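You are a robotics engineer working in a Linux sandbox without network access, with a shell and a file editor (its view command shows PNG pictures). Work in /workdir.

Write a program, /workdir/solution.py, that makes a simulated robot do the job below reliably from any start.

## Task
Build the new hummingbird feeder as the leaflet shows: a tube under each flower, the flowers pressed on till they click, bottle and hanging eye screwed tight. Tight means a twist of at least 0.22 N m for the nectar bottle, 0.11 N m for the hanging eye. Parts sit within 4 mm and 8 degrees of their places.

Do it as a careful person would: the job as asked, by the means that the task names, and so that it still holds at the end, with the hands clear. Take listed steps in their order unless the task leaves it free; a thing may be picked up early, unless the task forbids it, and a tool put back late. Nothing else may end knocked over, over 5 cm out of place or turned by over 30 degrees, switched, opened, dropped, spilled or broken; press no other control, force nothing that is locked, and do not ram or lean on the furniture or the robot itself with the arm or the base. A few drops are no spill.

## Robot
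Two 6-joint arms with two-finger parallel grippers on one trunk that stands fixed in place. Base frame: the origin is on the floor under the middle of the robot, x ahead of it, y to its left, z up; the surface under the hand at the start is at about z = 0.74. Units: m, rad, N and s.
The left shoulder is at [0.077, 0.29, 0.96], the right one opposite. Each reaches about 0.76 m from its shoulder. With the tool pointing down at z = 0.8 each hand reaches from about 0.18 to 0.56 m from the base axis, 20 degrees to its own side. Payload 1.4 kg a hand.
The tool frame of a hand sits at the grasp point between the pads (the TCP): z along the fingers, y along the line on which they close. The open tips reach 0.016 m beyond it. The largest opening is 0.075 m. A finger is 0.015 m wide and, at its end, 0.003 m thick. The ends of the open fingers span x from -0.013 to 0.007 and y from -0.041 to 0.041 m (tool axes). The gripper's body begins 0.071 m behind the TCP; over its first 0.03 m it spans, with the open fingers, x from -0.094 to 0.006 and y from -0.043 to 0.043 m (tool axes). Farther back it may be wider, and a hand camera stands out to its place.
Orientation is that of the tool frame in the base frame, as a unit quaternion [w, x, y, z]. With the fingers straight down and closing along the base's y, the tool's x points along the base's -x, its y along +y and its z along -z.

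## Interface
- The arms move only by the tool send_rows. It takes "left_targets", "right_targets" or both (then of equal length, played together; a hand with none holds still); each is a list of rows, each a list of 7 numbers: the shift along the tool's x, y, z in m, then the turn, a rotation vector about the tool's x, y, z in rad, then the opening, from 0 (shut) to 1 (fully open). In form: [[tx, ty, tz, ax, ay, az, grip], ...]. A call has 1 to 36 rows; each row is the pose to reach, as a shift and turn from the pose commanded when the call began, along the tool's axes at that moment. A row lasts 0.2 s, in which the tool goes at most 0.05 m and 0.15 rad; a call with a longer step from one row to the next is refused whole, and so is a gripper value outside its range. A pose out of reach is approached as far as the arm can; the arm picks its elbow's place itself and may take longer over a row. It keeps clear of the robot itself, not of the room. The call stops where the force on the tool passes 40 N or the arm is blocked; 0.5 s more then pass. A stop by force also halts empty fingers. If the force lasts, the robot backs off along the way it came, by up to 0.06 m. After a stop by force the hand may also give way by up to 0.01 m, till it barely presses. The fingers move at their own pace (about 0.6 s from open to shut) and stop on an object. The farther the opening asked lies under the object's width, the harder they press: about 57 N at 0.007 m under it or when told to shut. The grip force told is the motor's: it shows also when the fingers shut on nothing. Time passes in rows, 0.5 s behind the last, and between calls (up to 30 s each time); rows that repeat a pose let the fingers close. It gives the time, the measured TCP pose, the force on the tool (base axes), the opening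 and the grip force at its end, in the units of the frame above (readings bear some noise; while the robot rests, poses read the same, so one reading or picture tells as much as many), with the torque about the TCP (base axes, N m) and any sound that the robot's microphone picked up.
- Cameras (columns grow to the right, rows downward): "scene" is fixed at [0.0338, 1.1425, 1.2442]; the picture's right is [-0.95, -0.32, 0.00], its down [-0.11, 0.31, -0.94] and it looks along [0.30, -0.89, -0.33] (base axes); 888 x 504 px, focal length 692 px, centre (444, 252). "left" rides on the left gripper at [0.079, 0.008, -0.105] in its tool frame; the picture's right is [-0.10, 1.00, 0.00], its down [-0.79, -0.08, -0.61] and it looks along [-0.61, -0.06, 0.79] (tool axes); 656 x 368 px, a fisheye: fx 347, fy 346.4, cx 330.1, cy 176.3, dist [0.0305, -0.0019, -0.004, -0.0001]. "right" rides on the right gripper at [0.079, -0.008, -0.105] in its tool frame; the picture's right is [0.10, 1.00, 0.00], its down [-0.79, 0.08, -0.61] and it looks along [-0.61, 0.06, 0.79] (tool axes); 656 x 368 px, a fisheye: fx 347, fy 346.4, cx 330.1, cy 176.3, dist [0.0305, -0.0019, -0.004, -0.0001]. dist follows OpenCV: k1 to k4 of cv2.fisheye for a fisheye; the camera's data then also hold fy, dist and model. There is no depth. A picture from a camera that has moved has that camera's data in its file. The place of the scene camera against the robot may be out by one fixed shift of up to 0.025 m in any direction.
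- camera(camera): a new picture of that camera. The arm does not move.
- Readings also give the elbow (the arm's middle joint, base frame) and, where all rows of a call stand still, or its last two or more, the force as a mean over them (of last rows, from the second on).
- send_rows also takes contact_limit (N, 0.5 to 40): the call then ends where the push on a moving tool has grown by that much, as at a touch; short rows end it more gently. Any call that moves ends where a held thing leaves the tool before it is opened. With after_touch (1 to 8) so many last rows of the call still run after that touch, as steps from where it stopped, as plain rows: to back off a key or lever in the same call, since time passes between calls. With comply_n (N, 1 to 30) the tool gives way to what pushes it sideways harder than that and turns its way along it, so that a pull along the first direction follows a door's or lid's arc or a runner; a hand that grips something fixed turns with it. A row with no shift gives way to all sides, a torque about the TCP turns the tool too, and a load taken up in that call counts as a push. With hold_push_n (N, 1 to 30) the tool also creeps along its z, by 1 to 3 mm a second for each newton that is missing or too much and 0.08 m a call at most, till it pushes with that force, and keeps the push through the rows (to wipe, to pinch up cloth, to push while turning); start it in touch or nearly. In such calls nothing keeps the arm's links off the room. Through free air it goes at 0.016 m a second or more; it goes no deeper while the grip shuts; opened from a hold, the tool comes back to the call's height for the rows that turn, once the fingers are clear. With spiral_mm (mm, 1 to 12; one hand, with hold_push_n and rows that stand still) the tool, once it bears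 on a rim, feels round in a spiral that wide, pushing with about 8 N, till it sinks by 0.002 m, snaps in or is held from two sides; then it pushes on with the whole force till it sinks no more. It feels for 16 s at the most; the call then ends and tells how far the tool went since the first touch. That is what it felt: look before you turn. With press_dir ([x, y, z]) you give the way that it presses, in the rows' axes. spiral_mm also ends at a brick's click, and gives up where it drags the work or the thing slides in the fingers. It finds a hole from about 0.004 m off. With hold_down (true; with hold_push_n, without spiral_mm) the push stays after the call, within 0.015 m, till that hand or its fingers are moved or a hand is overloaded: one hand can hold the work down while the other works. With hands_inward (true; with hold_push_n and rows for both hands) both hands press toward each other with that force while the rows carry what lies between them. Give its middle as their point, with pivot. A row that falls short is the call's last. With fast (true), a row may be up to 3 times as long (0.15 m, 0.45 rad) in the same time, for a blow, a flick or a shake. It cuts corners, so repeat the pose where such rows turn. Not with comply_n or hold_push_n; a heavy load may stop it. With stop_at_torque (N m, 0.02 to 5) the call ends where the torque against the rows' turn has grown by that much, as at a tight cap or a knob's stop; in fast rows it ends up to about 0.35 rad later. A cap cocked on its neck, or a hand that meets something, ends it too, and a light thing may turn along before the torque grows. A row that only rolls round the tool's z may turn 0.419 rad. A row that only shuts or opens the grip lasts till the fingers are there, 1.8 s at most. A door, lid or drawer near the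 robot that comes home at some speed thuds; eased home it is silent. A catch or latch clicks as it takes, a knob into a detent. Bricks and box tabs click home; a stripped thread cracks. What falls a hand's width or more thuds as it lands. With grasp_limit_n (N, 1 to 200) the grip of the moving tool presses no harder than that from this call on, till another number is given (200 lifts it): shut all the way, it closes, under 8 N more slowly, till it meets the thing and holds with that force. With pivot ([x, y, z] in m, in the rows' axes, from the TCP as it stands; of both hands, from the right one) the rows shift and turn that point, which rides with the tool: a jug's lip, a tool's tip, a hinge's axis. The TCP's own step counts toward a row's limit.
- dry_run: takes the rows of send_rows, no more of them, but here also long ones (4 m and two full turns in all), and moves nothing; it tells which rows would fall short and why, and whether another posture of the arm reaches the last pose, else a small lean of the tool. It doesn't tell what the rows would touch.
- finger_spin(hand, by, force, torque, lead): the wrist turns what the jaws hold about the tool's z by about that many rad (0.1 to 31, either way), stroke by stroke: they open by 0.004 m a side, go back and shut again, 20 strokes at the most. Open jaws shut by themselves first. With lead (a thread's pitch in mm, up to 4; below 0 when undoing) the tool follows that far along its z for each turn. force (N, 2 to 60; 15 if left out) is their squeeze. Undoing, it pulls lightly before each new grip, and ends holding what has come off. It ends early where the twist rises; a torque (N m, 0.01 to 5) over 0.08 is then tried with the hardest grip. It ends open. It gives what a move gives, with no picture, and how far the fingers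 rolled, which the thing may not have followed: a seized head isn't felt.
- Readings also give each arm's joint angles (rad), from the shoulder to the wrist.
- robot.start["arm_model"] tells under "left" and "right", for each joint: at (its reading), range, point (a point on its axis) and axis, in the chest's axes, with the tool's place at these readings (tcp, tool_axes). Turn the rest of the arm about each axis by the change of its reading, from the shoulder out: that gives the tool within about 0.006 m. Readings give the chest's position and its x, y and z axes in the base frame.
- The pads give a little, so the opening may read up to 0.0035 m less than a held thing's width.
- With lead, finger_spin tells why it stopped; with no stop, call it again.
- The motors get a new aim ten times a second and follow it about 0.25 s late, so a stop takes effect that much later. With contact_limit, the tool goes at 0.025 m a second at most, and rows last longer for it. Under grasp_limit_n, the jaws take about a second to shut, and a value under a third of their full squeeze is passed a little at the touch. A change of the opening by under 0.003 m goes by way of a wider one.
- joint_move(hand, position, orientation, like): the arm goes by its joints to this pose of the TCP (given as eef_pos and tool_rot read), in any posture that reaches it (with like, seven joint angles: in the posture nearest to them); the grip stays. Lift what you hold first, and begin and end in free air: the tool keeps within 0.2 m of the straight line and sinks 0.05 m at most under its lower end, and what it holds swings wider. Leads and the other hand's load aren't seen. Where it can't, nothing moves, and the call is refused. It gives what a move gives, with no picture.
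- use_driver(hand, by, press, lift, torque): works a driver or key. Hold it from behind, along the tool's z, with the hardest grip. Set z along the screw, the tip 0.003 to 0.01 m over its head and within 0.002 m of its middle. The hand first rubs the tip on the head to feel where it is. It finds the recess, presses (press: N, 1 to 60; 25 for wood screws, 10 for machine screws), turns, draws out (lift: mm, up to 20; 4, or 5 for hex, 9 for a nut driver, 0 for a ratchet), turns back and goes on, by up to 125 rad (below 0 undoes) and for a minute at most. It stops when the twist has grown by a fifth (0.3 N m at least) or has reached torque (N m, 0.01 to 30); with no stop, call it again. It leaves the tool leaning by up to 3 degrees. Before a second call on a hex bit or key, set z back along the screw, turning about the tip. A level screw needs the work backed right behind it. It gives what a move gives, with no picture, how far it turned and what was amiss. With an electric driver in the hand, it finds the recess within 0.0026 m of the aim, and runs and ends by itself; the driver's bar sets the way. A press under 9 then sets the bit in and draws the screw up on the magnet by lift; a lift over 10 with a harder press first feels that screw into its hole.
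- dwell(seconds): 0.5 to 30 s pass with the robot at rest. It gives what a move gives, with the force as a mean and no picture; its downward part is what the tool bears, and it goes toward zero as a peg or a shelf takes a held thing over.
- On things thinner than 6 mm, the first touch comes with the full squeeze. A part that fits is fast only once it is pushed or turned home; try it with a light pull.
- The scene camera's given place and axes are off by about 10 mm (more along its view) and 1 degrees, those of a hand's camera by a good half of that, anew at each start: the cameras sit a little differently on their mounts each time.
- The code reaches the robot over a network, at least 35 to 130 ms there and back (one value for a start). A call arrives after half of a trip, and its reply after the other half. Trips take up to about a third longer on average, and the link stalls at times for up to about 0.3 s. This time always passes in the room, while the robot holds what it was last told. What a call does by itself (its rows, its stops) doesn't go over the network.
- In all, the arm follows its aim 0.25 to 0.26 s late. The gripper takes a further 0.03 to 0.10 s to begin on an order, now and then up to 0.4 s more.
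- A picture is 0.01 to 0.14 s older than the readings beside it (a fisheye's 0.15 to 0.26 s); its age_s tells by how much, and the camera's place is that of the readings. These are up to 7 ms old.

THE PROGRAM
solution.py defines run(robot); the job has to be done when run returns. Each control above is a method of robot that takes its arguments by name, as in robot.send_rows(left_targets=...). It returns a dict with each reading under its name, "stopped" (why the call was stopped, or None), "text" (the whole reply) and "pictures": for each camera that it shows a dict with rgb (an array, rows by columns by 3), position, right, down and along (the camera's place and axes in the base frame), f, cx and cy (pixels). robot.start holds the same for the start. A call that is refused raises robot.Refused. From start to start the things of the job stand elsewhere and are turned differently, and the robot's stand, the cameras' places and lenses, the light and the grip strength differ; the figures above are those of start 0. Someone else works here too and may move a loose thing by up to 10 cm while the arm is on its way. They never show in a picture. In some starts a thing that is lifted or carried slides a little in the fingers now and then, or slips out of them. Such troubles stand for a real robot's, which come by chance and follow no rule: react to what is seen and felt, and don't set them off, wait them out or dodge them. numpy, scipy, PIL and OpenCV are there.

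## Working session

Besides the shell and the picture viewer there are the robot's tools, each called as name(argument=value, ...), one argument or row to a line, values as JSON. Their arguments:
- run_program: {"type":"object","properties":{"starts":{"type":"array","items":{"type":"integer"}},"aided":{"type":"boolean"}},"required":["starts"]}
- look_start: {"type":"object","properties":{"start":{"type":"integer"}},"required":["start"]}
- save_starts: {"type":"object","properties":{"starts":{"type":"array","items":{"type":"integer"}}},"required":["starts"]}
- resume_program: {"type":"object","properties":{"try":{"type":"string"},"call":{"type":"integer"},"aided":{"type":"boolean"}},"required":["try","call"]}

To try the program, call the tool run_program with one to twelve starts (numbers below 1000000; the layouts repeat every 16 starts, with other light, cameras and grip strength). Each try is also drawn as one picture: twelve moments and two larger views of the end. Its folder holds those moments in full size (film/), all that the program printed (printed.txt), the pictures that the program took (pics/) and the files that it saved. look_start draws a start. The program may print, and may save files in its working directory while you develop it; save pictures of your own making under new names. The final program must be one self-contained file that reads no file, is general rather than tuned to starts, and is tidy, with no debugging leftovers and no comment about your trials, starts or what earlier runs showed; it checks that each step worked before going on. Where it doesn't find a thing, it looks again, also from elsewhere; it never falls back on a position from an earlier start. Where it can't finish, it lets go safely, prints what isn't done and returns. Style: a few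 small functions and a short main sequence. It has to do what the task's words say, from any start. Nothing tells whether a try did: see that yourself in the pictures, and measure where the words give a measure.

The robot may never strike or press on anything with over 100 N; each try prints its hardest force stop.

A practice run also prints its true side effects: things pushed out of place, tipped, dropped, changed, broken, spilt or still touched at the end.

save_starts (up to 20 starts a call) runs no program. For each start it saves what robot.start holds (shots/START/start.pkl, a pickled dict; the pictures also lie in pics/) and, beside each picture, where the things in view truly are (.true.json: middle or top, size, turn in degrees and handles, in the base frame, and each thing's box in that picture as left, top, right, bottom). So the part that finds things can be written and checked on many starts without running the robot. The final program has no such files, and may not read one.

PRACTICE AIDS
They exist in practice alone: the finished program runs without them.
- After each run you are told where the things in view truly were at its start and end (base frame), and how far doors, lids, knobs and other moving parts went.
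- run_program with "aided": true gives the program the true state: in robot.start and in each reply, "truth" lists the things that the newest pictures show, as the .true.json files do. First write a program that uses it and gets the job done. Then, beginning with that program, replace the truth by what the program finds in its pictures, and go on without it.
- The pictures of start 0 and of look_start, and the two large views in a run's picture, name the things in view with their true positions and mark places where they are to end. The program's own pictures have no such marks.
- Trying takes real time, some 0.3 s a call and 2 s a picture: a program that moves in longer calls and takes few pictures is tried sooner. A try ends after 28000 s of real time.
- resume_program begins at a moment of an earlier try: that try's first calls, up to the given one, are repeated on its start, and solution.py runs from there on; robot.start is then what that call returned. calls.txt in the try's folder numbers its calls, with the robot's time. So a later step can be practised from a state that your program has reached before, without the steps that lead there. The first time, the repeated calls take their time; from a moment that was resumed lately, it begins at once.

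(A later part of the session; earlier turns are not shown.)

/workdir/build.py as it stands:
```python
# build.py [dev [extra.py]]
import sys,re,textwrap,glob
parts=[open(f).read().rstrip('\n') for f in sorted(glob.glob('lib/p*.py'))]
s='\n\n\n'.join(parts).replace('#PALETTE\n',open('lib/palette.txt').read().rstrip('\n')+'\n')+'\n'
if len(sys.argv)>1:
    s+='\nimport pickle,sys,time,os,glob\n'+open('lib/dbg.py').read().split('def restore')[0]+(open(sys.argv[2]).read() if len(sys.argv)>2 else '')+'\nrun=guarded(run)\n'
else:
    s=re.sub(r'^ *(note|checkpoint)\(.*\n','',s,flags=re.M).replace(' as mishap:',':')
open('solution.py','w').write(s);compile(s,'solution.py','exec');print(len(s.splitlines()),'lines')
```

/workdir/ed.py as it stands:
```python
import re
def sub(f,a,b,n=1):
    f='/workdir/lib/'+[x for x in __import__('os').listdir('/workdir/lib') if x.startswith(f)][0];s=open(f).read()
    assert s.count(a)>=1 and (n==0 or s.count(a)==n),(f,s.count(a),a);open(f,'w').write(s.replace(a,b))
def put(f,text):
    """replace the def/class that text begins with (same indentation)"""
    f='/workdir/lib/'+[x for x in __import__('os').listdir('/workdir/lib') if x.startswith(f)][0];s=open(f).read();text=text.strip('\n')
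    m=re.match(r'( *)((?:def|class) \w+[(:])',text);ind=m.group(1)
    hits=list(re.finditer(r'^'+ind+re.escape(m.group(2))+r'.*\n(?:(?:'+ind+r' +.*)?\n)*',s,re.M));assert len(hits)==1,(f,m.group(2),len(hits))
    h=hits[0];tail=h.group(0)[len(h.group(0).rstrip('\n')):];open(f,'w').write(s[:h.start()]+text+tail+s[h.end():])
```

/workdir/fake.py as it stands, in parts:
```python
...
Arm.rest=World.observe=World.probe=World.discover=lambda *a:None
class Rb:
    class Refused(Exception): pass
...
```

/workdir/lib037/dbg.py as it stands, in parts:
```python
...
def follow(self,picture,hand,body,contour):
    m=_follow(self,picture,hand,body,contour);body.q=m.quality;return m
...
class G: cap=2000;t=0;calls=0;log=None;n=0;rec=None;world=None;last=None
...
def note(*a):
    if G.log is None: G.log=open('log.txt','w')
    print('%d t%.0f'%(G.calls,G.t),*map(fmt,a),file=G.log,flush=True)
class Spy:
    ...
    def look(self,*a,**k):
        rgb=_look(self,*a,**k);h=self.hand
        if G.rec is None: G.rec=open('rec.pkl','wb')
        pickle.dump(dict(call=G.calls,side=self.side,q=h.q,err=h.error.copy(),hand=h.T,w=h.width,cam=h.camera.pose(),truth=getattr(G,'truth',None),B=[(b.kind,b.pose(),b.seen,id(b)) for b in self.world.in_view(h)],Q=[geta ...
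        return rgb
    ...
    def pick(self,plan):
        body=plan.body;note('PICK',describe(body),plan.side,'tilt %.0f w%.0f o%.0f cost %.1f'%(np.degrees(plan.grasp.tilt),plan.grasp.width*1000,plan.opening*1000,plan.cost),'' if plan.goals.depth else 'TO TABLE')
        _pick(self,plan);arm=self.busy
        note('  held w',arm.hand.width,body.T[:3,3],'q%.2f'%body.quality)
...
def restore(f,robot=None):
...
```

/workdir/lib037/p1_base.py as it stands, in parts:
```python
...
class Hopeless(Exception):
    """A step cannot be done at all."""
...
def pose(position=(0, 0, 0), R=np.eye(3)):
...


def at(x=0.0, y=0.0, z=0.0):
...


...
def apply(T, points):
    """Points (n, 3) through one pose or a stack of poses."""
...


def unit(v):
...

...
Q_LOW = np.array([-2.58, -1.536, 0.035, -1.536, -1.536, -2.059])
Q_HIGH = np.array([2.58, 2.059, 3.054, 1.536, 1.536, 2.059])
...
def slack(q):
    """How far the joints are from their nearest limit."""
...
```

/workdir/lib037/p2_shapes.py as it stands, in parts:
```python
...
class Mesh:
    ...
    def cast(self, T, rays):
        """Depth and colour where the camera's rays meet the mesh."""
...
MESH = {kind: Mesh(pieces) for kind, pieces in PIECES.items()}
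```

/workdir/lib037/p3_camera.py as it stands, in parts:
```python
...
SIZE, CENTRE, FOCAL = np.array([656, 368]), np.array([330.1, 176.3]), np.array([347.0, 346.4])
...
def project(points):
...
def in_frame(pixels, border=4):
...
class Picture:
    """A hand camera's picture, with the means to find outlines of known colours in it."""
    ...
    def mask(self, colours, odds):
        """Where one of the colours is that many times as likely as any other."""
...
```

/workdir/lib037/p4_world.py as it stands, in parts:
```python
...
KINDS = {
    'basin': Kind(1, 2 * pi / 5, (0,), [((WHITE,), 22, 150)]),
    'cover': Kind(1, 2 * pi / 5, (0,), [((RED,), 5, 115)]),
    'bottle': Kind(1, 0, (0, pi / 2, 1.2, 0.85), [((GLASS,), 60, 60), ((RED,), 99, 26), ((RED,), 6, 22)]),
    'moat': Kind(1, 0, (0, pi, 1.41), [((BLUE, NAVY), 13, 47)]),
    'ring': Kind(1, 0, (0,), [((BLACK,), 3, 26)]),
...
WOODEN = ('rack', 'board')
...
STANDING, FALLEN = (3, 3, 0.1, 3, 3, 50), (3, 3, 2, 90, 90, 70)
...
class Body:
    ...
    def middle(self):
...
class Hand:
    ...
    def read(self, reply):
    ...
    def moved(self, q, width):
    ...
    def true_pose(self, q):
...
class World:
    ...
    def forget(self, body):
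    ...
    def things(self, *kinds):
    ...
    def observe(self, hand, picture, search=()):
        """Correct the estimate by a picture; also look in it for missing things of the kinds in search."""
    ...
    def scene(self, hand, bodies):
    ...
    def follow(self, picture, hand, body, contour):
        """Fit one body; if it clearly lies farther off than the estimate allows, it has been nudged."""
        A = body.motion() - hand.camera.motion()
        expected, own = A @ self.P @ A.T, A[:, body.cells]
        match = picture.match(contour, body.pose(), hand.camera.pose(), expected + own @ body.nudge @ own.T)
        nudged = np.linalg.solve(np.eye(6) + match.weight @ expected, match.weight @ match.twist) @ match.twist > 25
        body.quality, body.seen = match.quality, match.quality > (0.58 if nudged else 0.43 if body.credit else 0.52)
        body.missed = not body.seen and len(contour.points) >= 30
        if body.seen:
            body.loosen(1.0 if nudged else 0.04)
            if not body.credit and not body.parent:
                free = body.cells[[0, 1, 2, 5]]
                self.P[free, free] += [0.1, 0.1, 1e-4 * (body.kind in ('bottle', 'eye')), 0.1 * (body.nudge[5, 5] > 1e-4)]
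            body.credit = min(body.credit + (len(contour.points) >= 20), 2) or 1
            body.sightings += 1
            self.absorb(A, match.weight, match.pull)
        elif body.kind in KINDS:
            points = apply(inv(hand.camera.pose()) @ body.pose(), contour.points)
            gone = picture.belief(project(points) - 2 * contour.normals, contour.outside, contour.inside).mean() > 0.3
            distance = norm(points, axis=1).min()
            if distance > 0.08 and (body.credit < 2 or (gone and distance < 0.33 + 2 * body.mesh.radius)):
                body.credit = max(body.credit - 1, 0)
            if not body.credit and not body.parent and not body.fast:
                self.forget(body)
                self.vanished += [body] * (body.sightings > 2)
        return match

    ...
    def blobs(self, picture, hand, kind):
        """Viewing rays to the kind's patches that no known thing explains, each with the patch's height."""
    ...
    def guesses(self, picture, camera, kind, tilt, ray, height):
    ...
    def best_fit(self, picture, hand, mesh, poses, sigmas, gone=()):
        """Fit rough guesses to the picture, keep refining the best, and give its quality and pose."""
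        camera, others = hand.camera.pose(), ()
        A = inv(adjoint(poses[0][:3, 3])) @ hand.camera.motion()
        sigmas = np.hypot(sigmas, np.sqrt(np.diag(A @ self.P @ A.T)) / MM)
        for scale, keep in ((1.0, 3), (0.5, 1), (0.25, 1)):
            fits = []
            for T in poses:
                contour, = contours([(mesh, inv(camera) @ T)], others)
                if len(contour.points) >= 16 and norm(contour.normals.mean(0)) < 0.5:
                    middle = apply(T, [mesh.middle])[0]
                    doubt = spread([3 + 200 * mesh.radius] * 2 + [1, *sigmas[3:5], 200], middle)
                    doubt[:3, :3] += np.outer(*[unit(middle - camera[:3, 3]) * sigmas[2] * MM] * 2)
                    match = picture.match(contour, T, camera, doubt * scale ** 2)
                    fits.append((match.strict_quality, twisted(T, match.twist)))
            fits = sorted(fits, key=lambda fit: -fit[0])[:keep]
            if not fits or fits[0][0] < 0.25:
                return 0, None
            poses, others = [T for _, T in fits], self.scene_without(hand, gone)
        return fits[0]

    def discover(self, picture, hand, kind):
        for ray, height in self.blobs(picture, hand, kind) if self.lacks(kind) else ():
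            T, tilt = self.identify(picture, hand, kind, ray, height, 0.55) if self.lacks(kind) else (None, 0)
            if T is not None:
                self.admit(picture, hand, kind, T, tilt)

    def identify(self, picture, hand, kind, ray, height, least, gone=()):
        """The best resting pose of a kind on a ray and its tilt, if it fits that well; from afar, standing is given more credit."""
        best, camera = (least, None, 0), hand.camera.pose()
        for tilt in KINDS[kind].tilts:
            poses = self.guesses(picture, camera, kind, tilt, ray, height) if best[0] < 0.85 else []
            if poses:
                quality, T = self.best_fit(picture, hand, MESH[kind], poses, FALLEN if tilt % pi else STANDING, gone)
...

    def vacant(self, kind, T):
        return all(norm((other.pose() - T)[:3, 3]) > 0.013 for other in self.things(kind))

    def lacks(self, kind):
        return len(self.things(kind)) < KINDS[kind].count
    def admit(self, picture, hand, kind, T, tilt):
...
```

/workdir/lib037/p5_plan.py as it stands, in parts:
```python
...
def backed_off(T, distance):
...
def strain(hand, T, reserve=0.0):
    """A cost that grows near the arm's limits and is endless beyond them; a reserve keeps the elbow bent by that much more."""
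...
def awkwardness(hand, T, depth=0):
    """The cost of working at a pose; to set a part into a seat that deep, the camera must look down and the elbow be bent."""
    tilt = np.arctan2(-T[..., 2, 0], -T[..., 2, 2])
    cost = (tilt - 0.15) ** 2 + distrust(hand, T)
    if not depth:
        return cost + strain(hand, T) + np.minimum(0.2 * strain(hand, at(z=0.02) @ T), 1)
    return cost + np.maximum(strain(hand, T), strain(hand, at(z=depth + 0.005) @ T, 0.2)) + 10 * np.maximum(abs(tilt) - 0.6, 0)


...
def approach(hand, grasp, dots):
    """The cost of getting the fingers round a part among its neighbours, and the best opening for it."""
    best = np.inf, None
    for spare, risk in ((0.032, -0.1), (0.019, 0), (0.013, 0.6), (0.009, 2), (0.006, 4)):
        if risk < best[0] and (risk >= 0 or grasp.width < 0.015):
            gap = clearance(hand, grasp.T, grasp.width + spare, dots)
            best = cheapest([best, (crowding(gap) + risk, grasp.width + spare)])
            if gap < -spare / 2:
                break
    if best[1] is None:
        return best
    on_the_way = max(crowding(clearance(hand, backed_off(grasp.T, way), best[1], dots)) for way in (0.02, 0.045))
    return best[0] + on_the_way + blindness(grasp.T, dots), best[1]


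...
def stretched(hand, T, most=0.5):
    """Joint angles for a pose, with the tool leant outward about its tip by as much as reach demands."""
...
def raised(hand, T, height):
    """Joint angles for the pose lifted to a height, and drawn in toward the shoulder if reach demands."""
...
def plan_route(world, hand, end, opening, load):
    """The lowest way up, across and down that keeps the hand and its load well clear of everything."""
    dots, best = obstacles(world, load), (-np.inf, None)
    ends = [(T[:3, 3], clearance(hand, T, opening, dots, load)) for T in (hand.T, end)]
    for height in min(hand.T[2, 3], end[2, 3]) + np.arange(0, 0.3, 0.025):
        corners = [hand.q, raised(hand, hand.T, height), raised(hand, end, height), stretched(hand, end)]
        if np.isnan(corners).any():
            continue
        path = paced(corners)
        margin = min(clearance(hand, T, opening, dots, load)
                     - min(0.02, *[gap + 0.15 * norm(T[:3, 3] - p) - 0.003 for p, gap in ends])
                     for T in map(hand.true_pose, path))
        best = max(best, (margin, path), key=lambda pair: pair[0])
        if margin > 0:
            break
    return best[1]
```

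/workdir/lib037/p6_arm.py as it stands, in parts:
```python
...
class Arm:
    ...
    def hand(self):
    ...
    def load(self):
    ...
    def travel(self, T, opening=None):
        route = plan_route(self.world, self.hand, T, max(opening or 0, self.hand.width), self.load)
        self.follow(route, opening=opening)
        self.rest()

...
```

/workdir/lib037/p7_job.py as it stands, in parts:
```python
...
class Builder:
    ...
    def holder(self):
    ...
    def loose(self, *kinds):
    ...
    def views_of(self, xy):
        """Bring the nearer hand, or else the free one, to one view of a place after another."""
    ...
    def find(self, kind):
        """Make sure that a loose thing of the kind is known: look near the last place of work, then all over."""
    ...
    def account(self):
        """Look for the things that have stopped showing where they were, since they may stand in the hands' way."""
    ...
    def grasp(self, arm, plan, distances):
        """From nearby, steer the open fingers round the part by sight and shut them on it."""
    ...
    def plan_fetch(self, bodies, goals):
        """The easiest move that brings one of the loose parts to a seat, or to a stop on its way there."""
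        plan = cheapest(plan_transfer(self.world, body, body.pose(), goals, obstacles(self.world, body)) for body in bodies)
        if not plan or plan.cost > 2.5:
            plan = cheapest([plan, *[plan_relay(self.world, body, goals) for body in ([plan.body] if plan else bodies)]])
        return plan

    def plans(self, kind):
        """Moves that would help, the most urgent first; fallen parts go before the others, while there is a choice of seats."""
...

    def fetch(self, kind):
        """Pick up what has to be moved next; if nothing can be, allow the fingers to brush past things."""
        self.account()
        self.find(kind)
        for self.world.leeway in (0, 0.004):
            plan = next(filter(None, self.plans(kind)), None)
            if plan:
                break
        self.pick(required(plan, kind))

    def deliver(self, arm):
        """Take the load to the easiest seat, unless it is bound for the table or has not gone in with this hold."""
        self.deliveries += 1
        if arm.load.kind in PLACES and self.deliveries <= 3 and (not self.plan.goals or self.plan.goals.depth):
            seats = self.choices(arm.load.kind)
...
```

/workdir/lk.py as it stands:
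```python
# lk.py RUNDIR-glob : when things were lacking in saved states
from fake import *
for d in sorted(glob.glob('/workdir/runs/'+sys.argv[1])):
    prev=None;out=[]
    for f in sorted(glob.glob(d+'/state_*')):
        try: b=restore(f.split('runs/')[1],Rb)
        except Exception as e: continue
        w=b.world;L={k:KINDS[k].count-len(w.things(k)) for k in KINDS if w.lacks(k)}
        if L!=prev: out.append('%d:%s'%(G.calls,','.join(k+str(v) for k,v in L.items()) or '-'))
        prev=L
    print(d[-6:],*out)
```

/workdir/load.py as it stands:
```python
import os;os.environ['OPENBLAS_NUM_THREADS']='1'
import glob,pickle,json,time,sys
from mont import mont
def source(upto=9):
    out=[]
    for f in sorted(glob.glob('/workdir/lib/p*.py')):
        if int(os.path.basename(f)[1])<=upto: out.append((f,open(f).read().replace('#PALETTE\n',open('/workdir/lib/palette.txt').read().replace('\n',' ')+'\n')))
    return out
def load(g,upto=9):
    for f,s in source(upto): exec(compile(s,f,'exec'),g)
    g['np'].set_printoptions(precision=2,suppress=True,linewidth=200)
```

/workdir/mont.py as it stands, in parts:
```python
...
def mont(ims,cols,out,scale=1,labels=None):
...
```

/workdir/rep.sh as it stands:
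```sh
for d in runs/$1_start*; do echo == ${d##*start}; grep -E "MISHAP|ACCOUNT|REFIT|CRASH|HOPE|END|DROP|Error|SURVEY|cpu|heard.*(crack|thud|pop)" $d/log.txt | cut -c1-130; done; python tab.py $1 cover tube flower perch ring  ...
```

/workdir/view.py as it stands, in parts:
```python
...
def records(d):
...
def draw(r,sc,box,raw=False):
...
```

```bash
cd /workdir && python - <<'E'
from ed import *
sub('p4',"""        body.quality, body.seen = match.quality,""","""        if nudged and body.parent is hand:
            still = picture.match(contour, body.pose(), hand.camera.pose(), expected)
            note('  nudged', body.kind, match.quality, still.quality)
            if still.quality > match.quality - 0.15:
                match, nudged = still, False
        body.quality, body.seen = match.quality,""")
E
cat > rp.py <<'E'
# replay: rp.py DIR:call ...  (from last state before call, through call+8)
from view import *
load(globals());exec(open('lib/dbg.py').read());G.log=sys.stdout
np.set_printoptions(precision=1,suppress=True,linewidth=150)
for a in sys.argv[1:]:
    d,c=a.split(':');c=int(c);R=records('runs/'+d)
    s=max(x for x in (int(os.path.basename(f)[6:10]) for f in glob.glob(f'runs/{d}/state*')) if x<c)
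    b=restore(d+'/state_%04d*'%s);w=b.world;L=b.holder and b.holder.load;out=[]
    if not L: print(a,'no load');continue
    T0=L.T
    for r in R:
        if s<r['call']<=c+6 and r['w']<b.plan.grasp.width+.003:
            G.calls=r['call'];h=w.hands[r['side']];h.moved(r['q'],r['w']);w.observe(h,Picture(cv2.imread(r['file'])[:,:,::-1]))
            out.append('%d: %.1f q%.2f'%(r['call'],(L.T-T0)[0,3]*1000,L.quality))
    print(a,L.kind,' '.join(out))
E
python rp.py 035_start100:265 035_start80:144 035_start88:85 035_start89:136 037_start107:167 037_start115:110 037_start115:539 037_start107:921 035_start88:477 037_start107:96 035_start83:589
```

```text
265 t0   nudged tube 726.8 798.2
035_start100:265 tube 261: -0.0 q0.86 262: -0.1 q0.87 265: -0.1 q0.80 269: -0.3 q0.88
144 t0   nudged tube 701.8 796.1
035_start80:144 tube 141: 0.1 q0.88 142: 0.1 q0.87 144: 0.0 q0.80 146: -0.0 q0.89
85 t0   nudged tube 721.0 697.0
035_start88:85 tube 77: -0.2 q0.83 78: -0.3 q0.84 81: -0.9 q0.72 83: -1.0 q0.78 85: -1.0 q0.70 88: -0.9 q0.88 91: -0.9 q0.91
136 t0   nudged tube 621.3 757.2
035_start89:136 tube 129: -0.1 q0.87 130: -0.2 q0.88 133: -0.5 q0.67 136: -0.5 q0.76 140: -0.5 q0.85 142: -0.5 q0.88
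170 t0   nudged tube 636.0 563.2
037_start107:167 tube 164: -0.3 q0.58 166: -0.8 q0.63 167: -1.3 q0.62 170: -1.3 q0.56 173: -1.6 q0.59
110 t0   nudged tube 611.0 727.4
037_start115:110 tube 106: -0.1 q0.81 107: -0.2 q0.83 110: -0.3 q0.73 115: -0.4 q0.86
535 t0   nudged perch 877.5 820.8
037_start115:539 perch 513: -0.1 q0.93 515: -0.3 q0.91 516: -0.4 q0.92 520: -0.1 q0.89 526: 0.0 q0.88 530: -0.2 q0.88 532: -0.3 q0.89 535: -0.3 q0.82 539: -0.5 q0.90 544: -0.5 q0.85
921 t0   nudged eye 688.1 417.3
037_start107:921 eye 921: 2.5 q0.69 923: 2.9 q0.79 924: 3.0 q0.78 926: 3.0 q0.71
035_start88:477 flower 477: 1.4 q0.88 479: 1.8 q0.89 480: 1.9 q0.90 482: 2.0 q0.88
96 t0   nudged tube 727.9 622.9
98 t0   nudged tube 720.3 618.8
037_start107:96 tube 96: 0.1 q0.62 98: 0.4 q0.62 99: 1.4 q0.74 102: 2.0 q0.80
589 t0   nudged perch 829.1 724.4
591 t0   nudged perch 874.2 766.5
592 t0   nudged perch 873.9 784.3
594 t0   nudged perch 898.3 810.6
035_start83:589 perch 589: -0.2 q0.72 591: -0.5 q0.77 592: -0.8 q0.78 594: -1.1 q0.81
```

```bash
cd /workdir && python - <<'E'
from ed import *
sub('p4',"match.quality - 0.15","match.quality - 0.09")
put('p4','''
    def vacant(self, kind, T):
        return all(norm(other.middle() - apply(T, [other.mesh.middle])) > 0.013 for other in self.things(kind))
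''')
put('p4','''
    def discover(self, picture, hand, kind):
        """Admit things of a kind that are missing; a wooden one that has shown only once may be a piece of furniture."""
        def wanted():
            spare = kind in WOODEN and any(body.sightings < 2 for body in self.things(kind))
            return len(self.things(kind)) < KINDS[kind].count + spare

        for ray, height in self.blobs(picture, hand, kind) if wanted() else ():
            T, tilt = self.identify(picture, hand, kind, ray, height, 0.55) if wanted() else (None, 0)
            if T is not None:
                self.admit(picture, hand, kind, T, tilt)
''')
sub('p5',"""    if best[1] is None:
        return best
""","""    if best[1] is None or slack(stretched(hand, backed_off(grasp.T, 0.045))) < 0:
        return np.inf, None
""")
sub('p5',"""    for height in min(hand.T[2, 3], end[2, 3]) + np.arange(0, 0.3, 0.025):
        corners = [hand.q, raised(hand, hand.T, height),""","""    start = hand.true_pose(np.clip(hand.q, Q_LOW + 0.05, Q_HIGH - 0.05))
    for height in min(hand.T[2, 3], end[2, 3]) + np.arange(0, 0.3, 0.025):
        corners = [hand.q, raised(hand, start, height),""")
sub('p5',"strain(hand, at(z=depth + 0.005) @ T, 0.2))","strain(hand, at(z=depth + 0.008) @ T, 0.22))")
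sub('p6',"""        self.follow(route, opening=opening)
""","""        self.hand.setbacks += [T] * (route is None)
        self.follow(route, opening=opening)
""")
sub('p7',"if not plan or plan.cost > 2.5:","if not plan or plan.cost > 2.2:")
put('p7','''
    def fetch(self, kind):
        """Pick up what has to be moved next; if nothing can be, look more closely, then allow the fingers to brush past things."""
        self.account()
        for self.world.leeway in (0, 0, 0.004):
            self.find(kind)
            plan = next(filter(None, self.plans(kind)), None)
            if plan:
                return self.pick(plan)
            note('REVIEW', kind)
            for arm in self.views_of(self.loose(kind)[0].T[:2, 3]):
                arm.look(KINDS)
        raise Hopeless(f'no hand can get at the {kind}')
''')
E
sed -i 's/ACCOUNT|/ACCOUNT|REVIEW|/' rep.sh; sed -i 's/| cut -c1-130; done/| cut -c1-130 | awk '"'"'NR<=14'"'"'; done/' rep.sh; cat sv.py; python build.py dev; nproc
```

```text
# replay the survey offline: sv.py RUN start... -> runs/RUN_startN/state_0020_resurvey.pkl
from fake import *
os.chdir('/workdir')
import view
for f,s in source(4)[3:]: exec(compile(s,f,'exec'))
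exec(open('lib/dbg.py').read().split('class G')[0])
_id=World.best_fit
def bf(self,p,h,mesh,*a):
    q,T=_id(self,p,h,mesh,*a)
    if os.environ.get('V') and q>.45 and mesh in (MESH['rack'],MESH['board']): print('  wood %.2f'%q,T[:2,3])
    return q,T
World.best_fit=bf
def resurvey(d):
    R=view.records(d)[:10];rd=lambda f:cv2.imread(f)[:,:,::-1];shots=[]
    for side in SHOULDER:
        j=json.load(open(d+f'/pics/000_{side}.json'));C=pose(j['position'],np.array([j['right'],j['down'],j['along']]).T)
        shots.append((side,inverse(side,C@inv(MOUNT[side])),.075,Picture(rd(d+f'/pics/000_{side}.png'))))
    shots+=[(r['side'],r['q'],r['w'],Picture(rd(r['file']))) for r in R]
    b=restore(os.path.basename(d)+'/state*_survey*',Rb);old=b.world;w=World.__new__(World);w.hands=old.hands;w.start_over();b.world=w
    for a in b.arms.values(): a.world=w
    ims=[]
    for side,q,wd,p in shots:
        w.hands[side].moved(q,wd);w.observe(w.hands[side],p,KINDS);ims.append(overlay(w,w.hands[side],p.rgb,1))
    os.chdir(d);save(b,'zsurvey');os.chdir('/workdir')
    return b,ims
if __name__=='__main__':
  for s in sys.argv[2:]:
    t=time.time();d=f'/workdir/runs/{sys.argv[1]}_start{s}';b,ims=resurvey(d);w=b.world
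    print(s,'%.0fs'%(time.time()-t),{k:len(w.things(k)) for k in KINDS if w.lacks(k)},*[describe(x) for x in w.things() if x.kind in WOODEN or lean(x.pose())>.2])
    mont(ims,3,f'v/sv{s}.png',1,list(map(str,range(12))))
2093 lines
2
```

```bash
cd /workdir && sed -i 's/^class Rb:/class Rb:/' fake.py && python sv.py 037 93 116 87 95 107 86 2>&1 | cut -c1-300
```

```text
93 5s {} rack(321 194 749 l0 h-0 c2) bottle(350 -360 806 l39 h-149 c2) rack(310 -371 749 l0 h1 c2) board(432 -353 745 l0 h32 c2)
116 6s {} rack(422 146 749 l0 h-0 c2) rack(419 -442 749 l0 h-5 c2) board(621 -376 745 l0 h-0 c2)
87 6s {'tube': 4} rack(370 195 749 l0 h0 c2) rack(362 -329 749 l0 h177 c2) board(514 -290 745 l0 h178 c2)
95 8s {'tube': 4} rack(371 295 749 l0 h-0 c2) board(569 -225 745 l0 h180 c2) rack(331 -238 749 l0 h165 c2) rack(413 741 749 l0 h90 c1)
107 5s {'rack': 1} bottle(345 -217 766 l89 h-177 c2) board(464 -362 746 l0 h-5 c2) tube(280 -57 746 l82 h-99 c2) rack(299 -447 749 l0 h-178 c2)
86 6s {} bottle(604 -188 797 l44 h-2 c2) rack(322 295 749 l0 h0 c2) board(520 -224 745 l0 h-0 c2) rack(310 -260 749 l0 h-3 c2)
```

View /workdir/v/sv87.png

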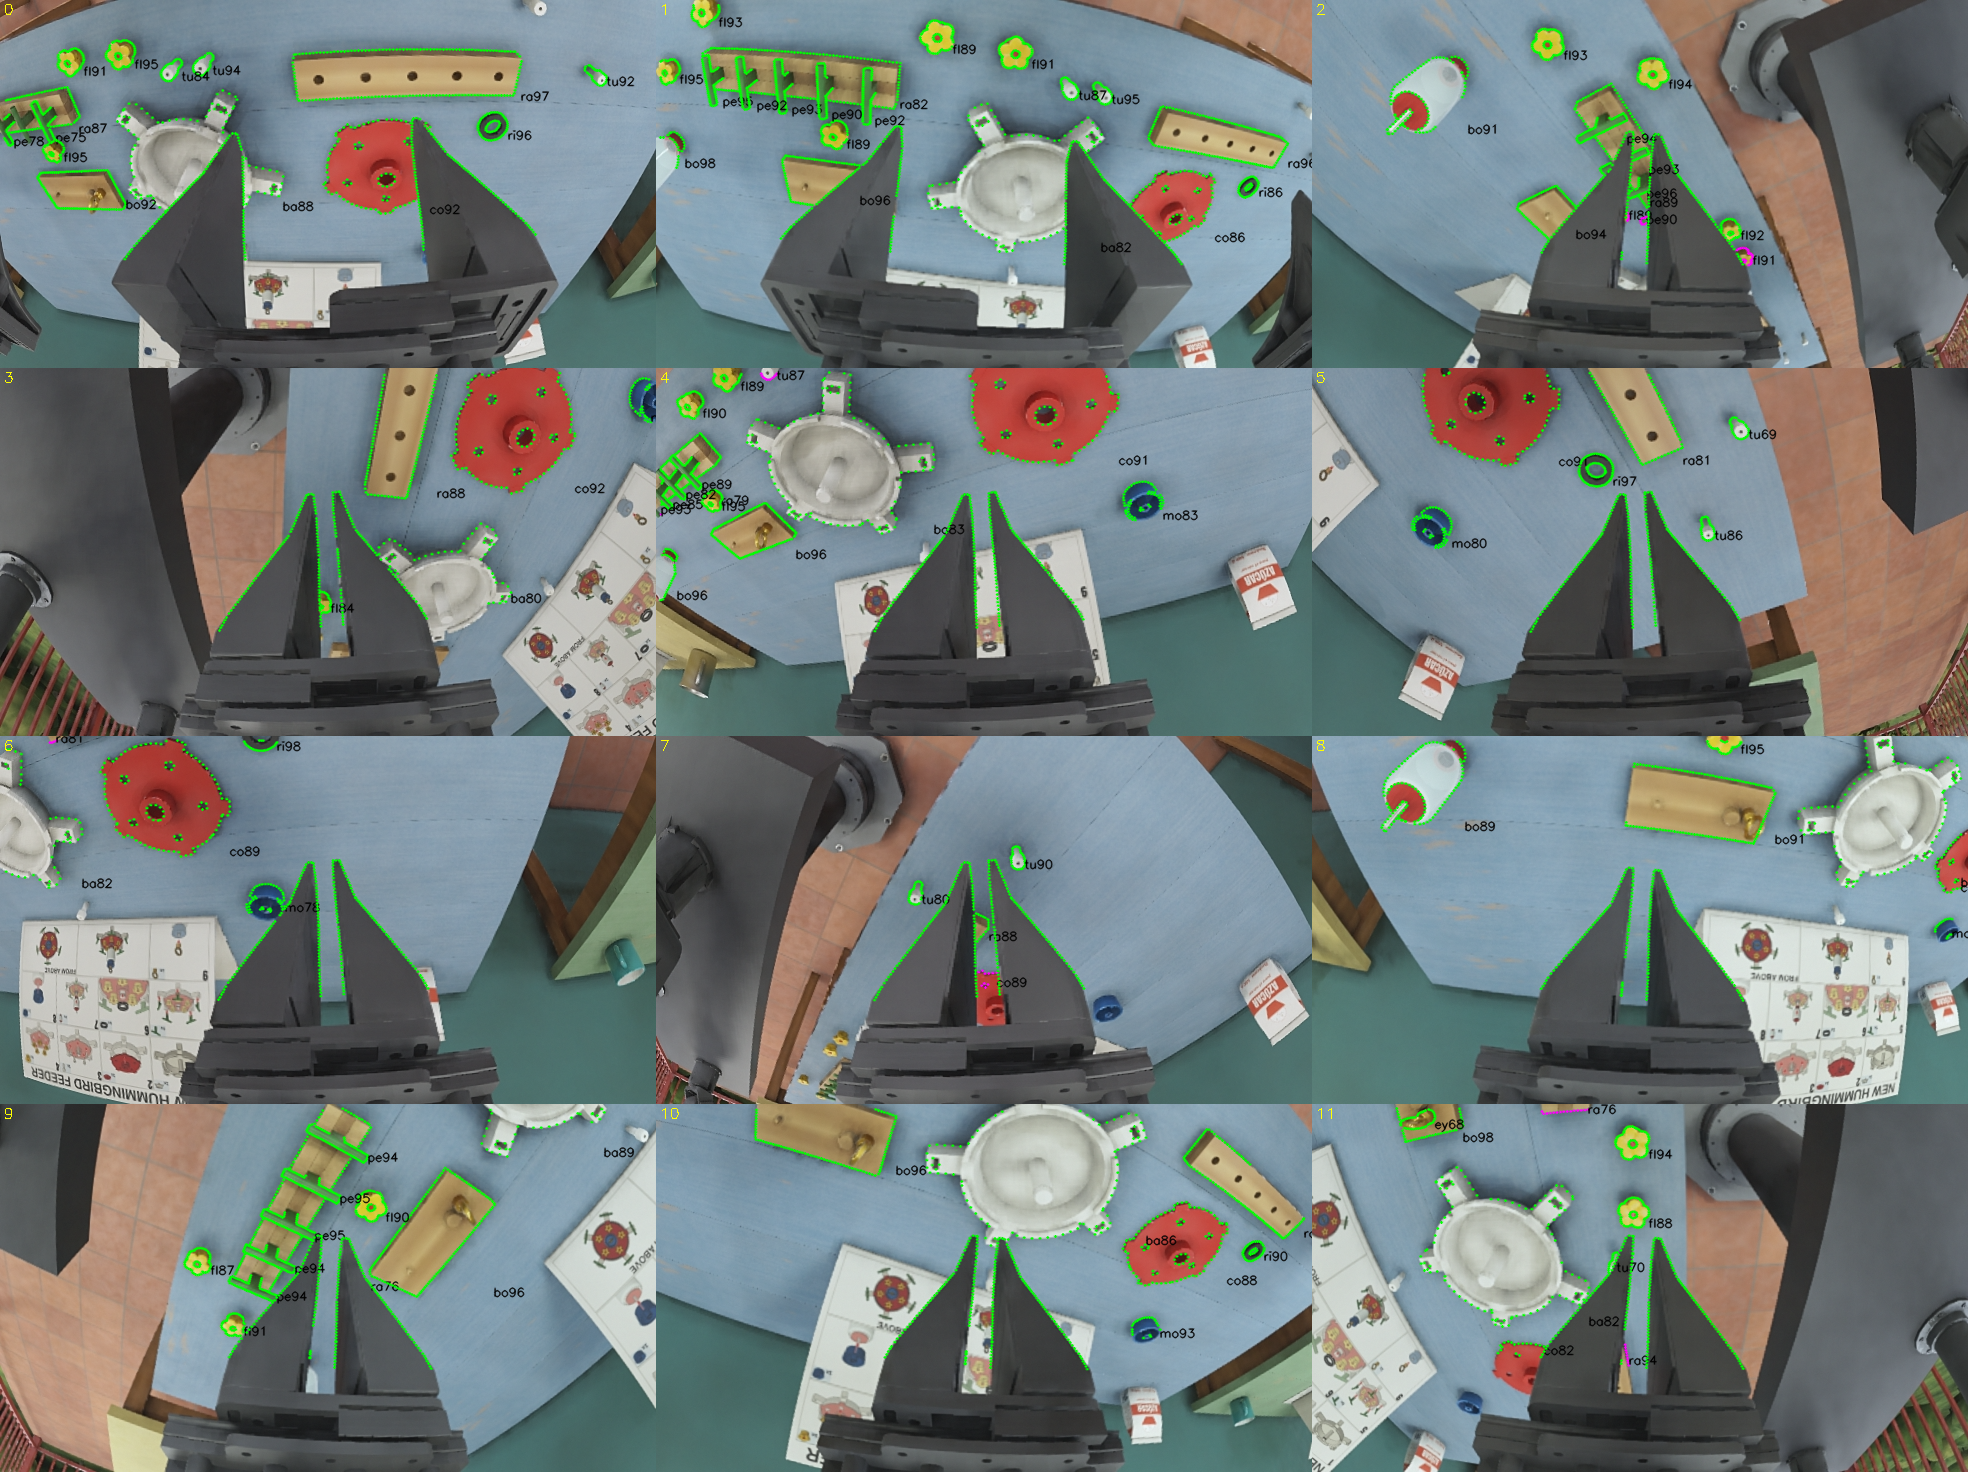

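```bash
cd /workdir && for d in $(grep -l "SURVEY {'[tfpmeb]" runs/0{24,25,35,37}_start*/log.txt); do echo $d $(grep -o "SURVEY {[^}]*}" $d); awk '/after|lies/{c=$1} /PICK/{if(c&&$1-c>2)print "  ",c,$1,$4,$5}' $d; done; python lk.py "037_*" | cut -c1-200
```

```text
runs/024_start55/log.txt SURVEY {'tube': 4}
   199 208 tube(652 -39
   199 218 tube(652 -39
   535 570 perch(363 -375
   746 847 perch(376 -489
   746 864 perch(377 -488
   884 899 perch(597 -101
   884 912 perch(597 -101
   884 927 perch(597 -101
   884 940 perch(597 -101
   884 955 perch(597 -101
runs/024_start57/log.txt SURVEY {'eye': 0}
   312 323 flower(369 -332
   737 764 eye(483 -190
runs/035_start80/log.txt SURVEY {'tube': 4}
   185 188 tube(270 30
runs/035_start88/log.txt SURVEY {'eye': 0}
   876 888 eye(442 -203
runs/035_start89/log.txt SURVEY {'eye': 0}
   286 290 flower(397 -273
   792 804 eye(485 -194
runs/037_start87/log.txt SURVEY {'tube': 4}
   182 191 tube(651 -39
runs/037_start95/log.txt SURVEY {'tube': 4}
   211 214 tube(289 -19
   373 386 basin(470 97
art107 30:rack1 686:bottle1,rack1 707:rack1
art115 30:-
art116 30:-
tart81 31:- 645:rack1 740:-
tart85 30:-
tart86 30:-
tart87 31:tube1 202:-
tart93 30:- 225:rack1 245:-
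tart94 31:-
tart95 31:tube1 225:-
tart98 31:-
tart99 30:-
```

```bash
cd /workdir && cat > ey.py <<'E'
# ey.py kind DIR... : per survey picture, blob + best fit for the thing
from view import *
load(globals());exec(open('lib/dbg.py').read());G.log=sys.stdout
kind=sys.argv[1];ims=[];lab=[]
for d in sys.argv[2:]:
    R=records('runs/'+d);T=next(T for r in R for k,T,s,i in r['B'] if k==kind);m=apply(T,[MESH[kind].middle])[0];out=[]
    for r in R[:10]:
        b=restore(d+'/state*_survey*');w=b.world;h=w.hands[r['side']];h.moved(r['q'],r['w'])
        for x in w.things(kind): w.forget(x)
        uv=project(apply(inv(h.camera.pose()),[m]))
        if not in_frame(uv,20).all() or cast(w.scene(h,h.parts),uv)[0][0]>=0: continue
        p=Picture(cv2.imread(r['file'])[:,:,::-1]);w.observe(h,p);C=h.camera.pose()
        rays=[(ray,ht) for ray,ht in w.blobs(p,h,kind) if norm(ray-unit(m-C[:3,3]))<.08]
        qs=[w.best_fit(p,h,MESH[kind],P,STANDING)[0] if (P:=w.guesses(p,C,kind,0,*a)) else -1 for a in rays]
        t=w.best_fit(p,h,MESH[kind],[T],STANDING)[0];w.discover(p,h,kind)
        out.append('d%.0f[%s]t%.0f%s'%(100*norm(m-C[:3,3]),' '.join('%.0f'%(100*q) for q in qs),100*t,'+'*len(w.things(kind))))
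        u,v=uv[0].astype(int);im=cv2.getRectSubPix(p.rgb[:,:,::-1].astype(np.uint8),(64,64),(float(u),float(v)));mk=cv2.getRectSubPix(p.mask(KINDS[kind].patches[0][0],.3)*120+p.mask(KINDS[kind].patches[0][0],3)*120,(64,64),(float(u),float(v)))
        ims.append(cv2.resize(np.hstack([im,np.dstack([mk]*3)]),None,fx=1.6,fy=1.6));lab.append(out[-1])
    print(d,m.round(3),*out)
mont(ims,8,'v/m.png',1,lab)
E
python ey.py eye 024_start57 035_start88 035_start89 037_start87 037_start81 037_start94 037_start98; grep -n "'eye'\|'board'" -A2 lib/p2_shapes.py
```

```text
024_start57 [ 0.48 -0.19  0.77] d49[0]t0 d37[0]t0 d34[0]t0 d33[0]t0 d36[0]t0
035_start88 [ 0.44 -0.2   0.77] d51[50]t90 d48[82]t0+ d35[0]t0 d32[0]t0 d34[0 0]t0
035_start89 [ 0.48 -0.19  0.77] d53[55]t0 d50[0]t0 d37[0]t0 d33[0]t0 d33[0]t0 d36[0 0]t0
037_start87 [ 0.51 -0.24  0.77] d54[0]t0 d37[82]t0+ d36[0]t0 d35[0]t0
037_start81 [ 0.42 -0.2   0.76] d49[70]t95+ d31[92]t92+ d34[89]t89+
037_start94 [ 0.49 -0.24  0.76] d54[96]t96+ d37[89]t87+ d36[74]t76+ d35[80]t81+
037_start98 [ 0.53 -0.4   0.76] d46[96]t96+ d67[93 68]t94+ d35[87]t85+ d43[93]t91+
80:    'eye': [lathe(BRASS, [(0, 0), (7.4, 0), (7.4, 12), (0, 12)], n=16),
81-            lathe(BRASS, np.vstack([arc(2.5, n=10), arc(2.5, n=10)[:2]]) + [11.6, 0], at(z=26.3) @ turn(x=pi / 2))],
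82-    'rack': [slab(WOOD, rect(-22, 22, 115.6), 0, 17.5)],
83:    'board': [slab(WOOD, rect(-34.8, 34.8, 74.3), 0, 11)],
84-    'finger': finger_pieces(1),
85-    'thumb': finger_pieces(-1),
```

View /workdir/v/m.png

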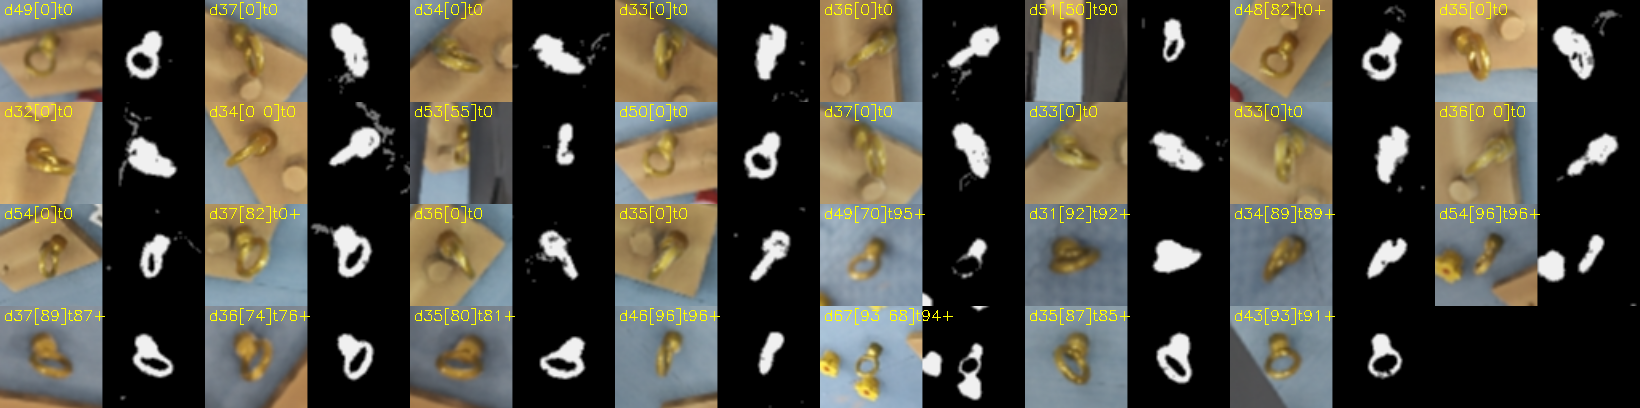

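```bash
cd /workdir && python - <<'E'
from ed import *
sub('p4',"""        camera, others = hand.camera.pose(), ()
""","""        ground = [body for body in self.things('board', 'cover') if norm(body.middle() - poses[0][:3, 3]) < body.mesh.radius]
        camera, others = hand.camera.pose(), self.scene(hand, ground * bool(mesh.radius < 0.04))
""")
E
python ey.py eye 024_start57 035_start88 035_start89 037_start87 037_start81 037_start94;  python ey.py perch 037_start87 037_start81 037_start94;python ey.py ring 037_start87 037_start81 037_start94 037_start99 037_start116; python ey.py moat 037_start87 037_start81 037_start94 037_start99 037_start116;  python ey.py bottle 037_start{87,81,94,99,116,93,86,98,107}; python -c "
from load import *
load(globals());print({k:round(m.radius,3) for k,m in MESH.items()})"
```

```text
024_start57 [ 0.48 -0.19  0.77] d49[83]t82+ d37[61]t71+ d34[68]t67+ d33[73]t67+ d36[77]t78+
035_start88 [ 0.44 -0.2   0.77] d51[53]t90 d48[88]t87+ d35[74]t75+ d32[91]t92+ d34[88 87]t89+
035_start89 [ 0.48 -0.19  0.77] d53[70]t63+ d50[82]t84+ d37[78]t79+ d33[69]t68+ d33[75]t79+ d36[80 80]t80+
037_start87 [ 0.51 -0.24  0.77] d54[80]t81+ d37[81]t81+ d36[78]t78+ d35[84]t82+
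037_start81 [ 0.42 -0.2   0.76] d49[70]t95+ d31[92]t92+ d34[89]t89+
037_start94 [ 0.49 -0.24  0.76] d54[96]t96+ d37[89]t87+ d36[74]t76+ d35[80]t81+
037_start87 [ 0.37 -0.24  0.77] d51[]t86 d32[95]t95+++++
037_start81 [ 0.32 -0.11  0.77] d54[37 91]t91+++++ d48[]t0 d41[90]t90+++ d34[96]t96+++
037_start94 [ 0.31 -0.34  0.77] d39[93]t93+++++ d35[89]t89+++
037_start87 [0.45 0.3  0.74] d37[98]t98+ d58[90]t90+
037_start81 [0.3  0.32 0.74] d37[90]t90+ d42[88]t87+
037_start94 [0.3  0.12 0.74] d34[94]t94+ d54[82]t83+ d44[96]t96+
037_start99 [0.35 0.37 0.74] d37[93]t93+ d39[]t78
037_start116 [0.71 0.35 0.74] d53[96]t96+ d54[96]t96+ d50[95]t96+ d62[]t95 d72[93]t92+
037_start87 [0.67 0.26 0.75] d47[79]t84+ d48[83]t81+ d47[79]t78+ d64[88]t93+
037_start81 [0.46 0.46 0.75] d46[0]t0 d41[73]t73+ d71[87]t87+
037_start94 [0.52 0.48 0.75] d37[88]t88+ d44[78]t77+ d76[83]t84+
037_start99 [0.52 0.54 0.75] d39[79]t80+ d43[81]t81+ d80[74]t76+
037_start116 [0.77 0.2  0.75] d54[87]t86+ d55[88]t87+ d56[87]t87+ d78[89]t94+
037_start87 [ 0.47 -0.56  0.81] d37[92 92 92]t93+ d35[87 87]t90+
037_start81 [ 0.57 -0.41  0.81] d45[92 92]t90+ d68[93 93 -100]t92+ d34[91 91]t92+ d42[90 91 -100]t91+ d42[92 93]t93+
037_start94 [ 0.47 -0.46  0.81] d38[91 91]t92+ d31[93 93]t94+ d42[]t94+
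037_start99 [0.37 0.02 0.81] d35[]t88 d32[78 79]t76+
037_start116 [ 0.51 -0.55  0.81] d39[88 88]t89+ d80[75 -100 76 75]t76+ d36[83 84]t85+
037_start93 [ 0.35 -0.36  0.81] d35[-100 -100]t0 d32[-100]t91+
037_start86 [ 0.6  -0.19  0.8 ] d52[-100 0 -100]t64+ d42[0]t51 d40[0]t59+ d38[0]t64+ d41[0 0]t58
037_start98 [ 0.61 -0.09  0.77] d56[-100 -100 0]t93+ d48[-100 -100 0]t93+ d61[-100 -100 -100 -100 -100]t94+ d48[-100]t87+ d41[-100]t90+ d47[-100]t88+
037_start107 [ 0.35 -0.22  0.77] d49[-100 -100]t64+
{'basin': np.float64(0.118), 'cover': np.float64(0.081), 'flower': np.float64(0.018), 'tube': np.float64(0.017), 'perch': np.float64(0.035), 'ring': np.float64(0.018), 'bottle': np.float64(0.069), 'moat': np.float64(0.028), 'eye': np.float64(0.022), 'rack': np.float64(0.118), 'board': np.float64(0.082), 'finger': np.float64(0.098), 'thumb': np.float64(0.098), 'palm': np.float64(0.119), 'plate': np.float64(0.49)}
```

```bash
cd /workdir && cat > crop.py <<'E'
# crop.py kind half scale DIR:a-b ... : crops about the thing
from view import *
load(globals());kind,half,sc=sys.argv[1],int(sys.argv[2]),float(sys.argv[3]);ims=[];lab=[]
for a in sys.argv[4:]:
    d,c=a.split(':');a,b=map(int,c.split('-'))
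    for r in records('runs/'+d):
        for k,T,s,i in r['B'] if a<=r['call']<=b else ():
            if k==kind:
                uv=project(apply(inv(r['cam'])@T,[MESH[k].middle]))
                if in_frame(uv,10).all() and uv[0,1]<290:
                    u,v=np.clip(uv[0],half,SIZE-half).astype(int);ims.append(draw(r,sc,(u-half,v-half,u+half,v+half)));lab.append(d[9:]+':%d'%r['call']);break
mont(ims[:int(os.environ.get('N',24))],int(os.environ.get('C',6)),'v/m.png',1,lab)
E
grep -h "PICK bottle" runs/037_start86/log.txt; python crop.py bottle 70 1.8 037_start86:0-30 037_start93:0-30 037_start107:0-30 037_start107:660-690
```

```text
580 t870 PICK bottle(602 -189 797 l45 h2 c2) right tilt 21 w56 o75 cost 2.6 TO TABLE
605 t911 PICK bottle(412 -345 807 l0 h30 c2) right tilt 14 w56 o75 cost 0.1 
```

View /workdir/v/m.png

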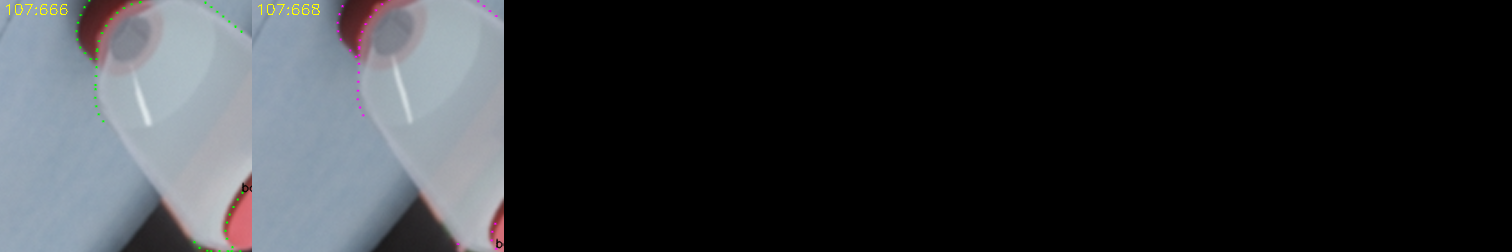

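```bash
cd /workdir && C=5 N=10 python crop.py bottle 90 1.7 037_start86:230-262 037_start86:580-600; python -c "
import cv2,numpy as np
a=cv2.imread('v/sv86.png');b=cv2.imread('v/m.png');a=np.hstack([a[736:1036,1312:1822],a[1104:1404,146:656],a[1104:1404,656:1166]]);cv2.imwrite('v/m.png',np.vstack([a,b[:,:1530]]))"
```

```text
(no output)
```

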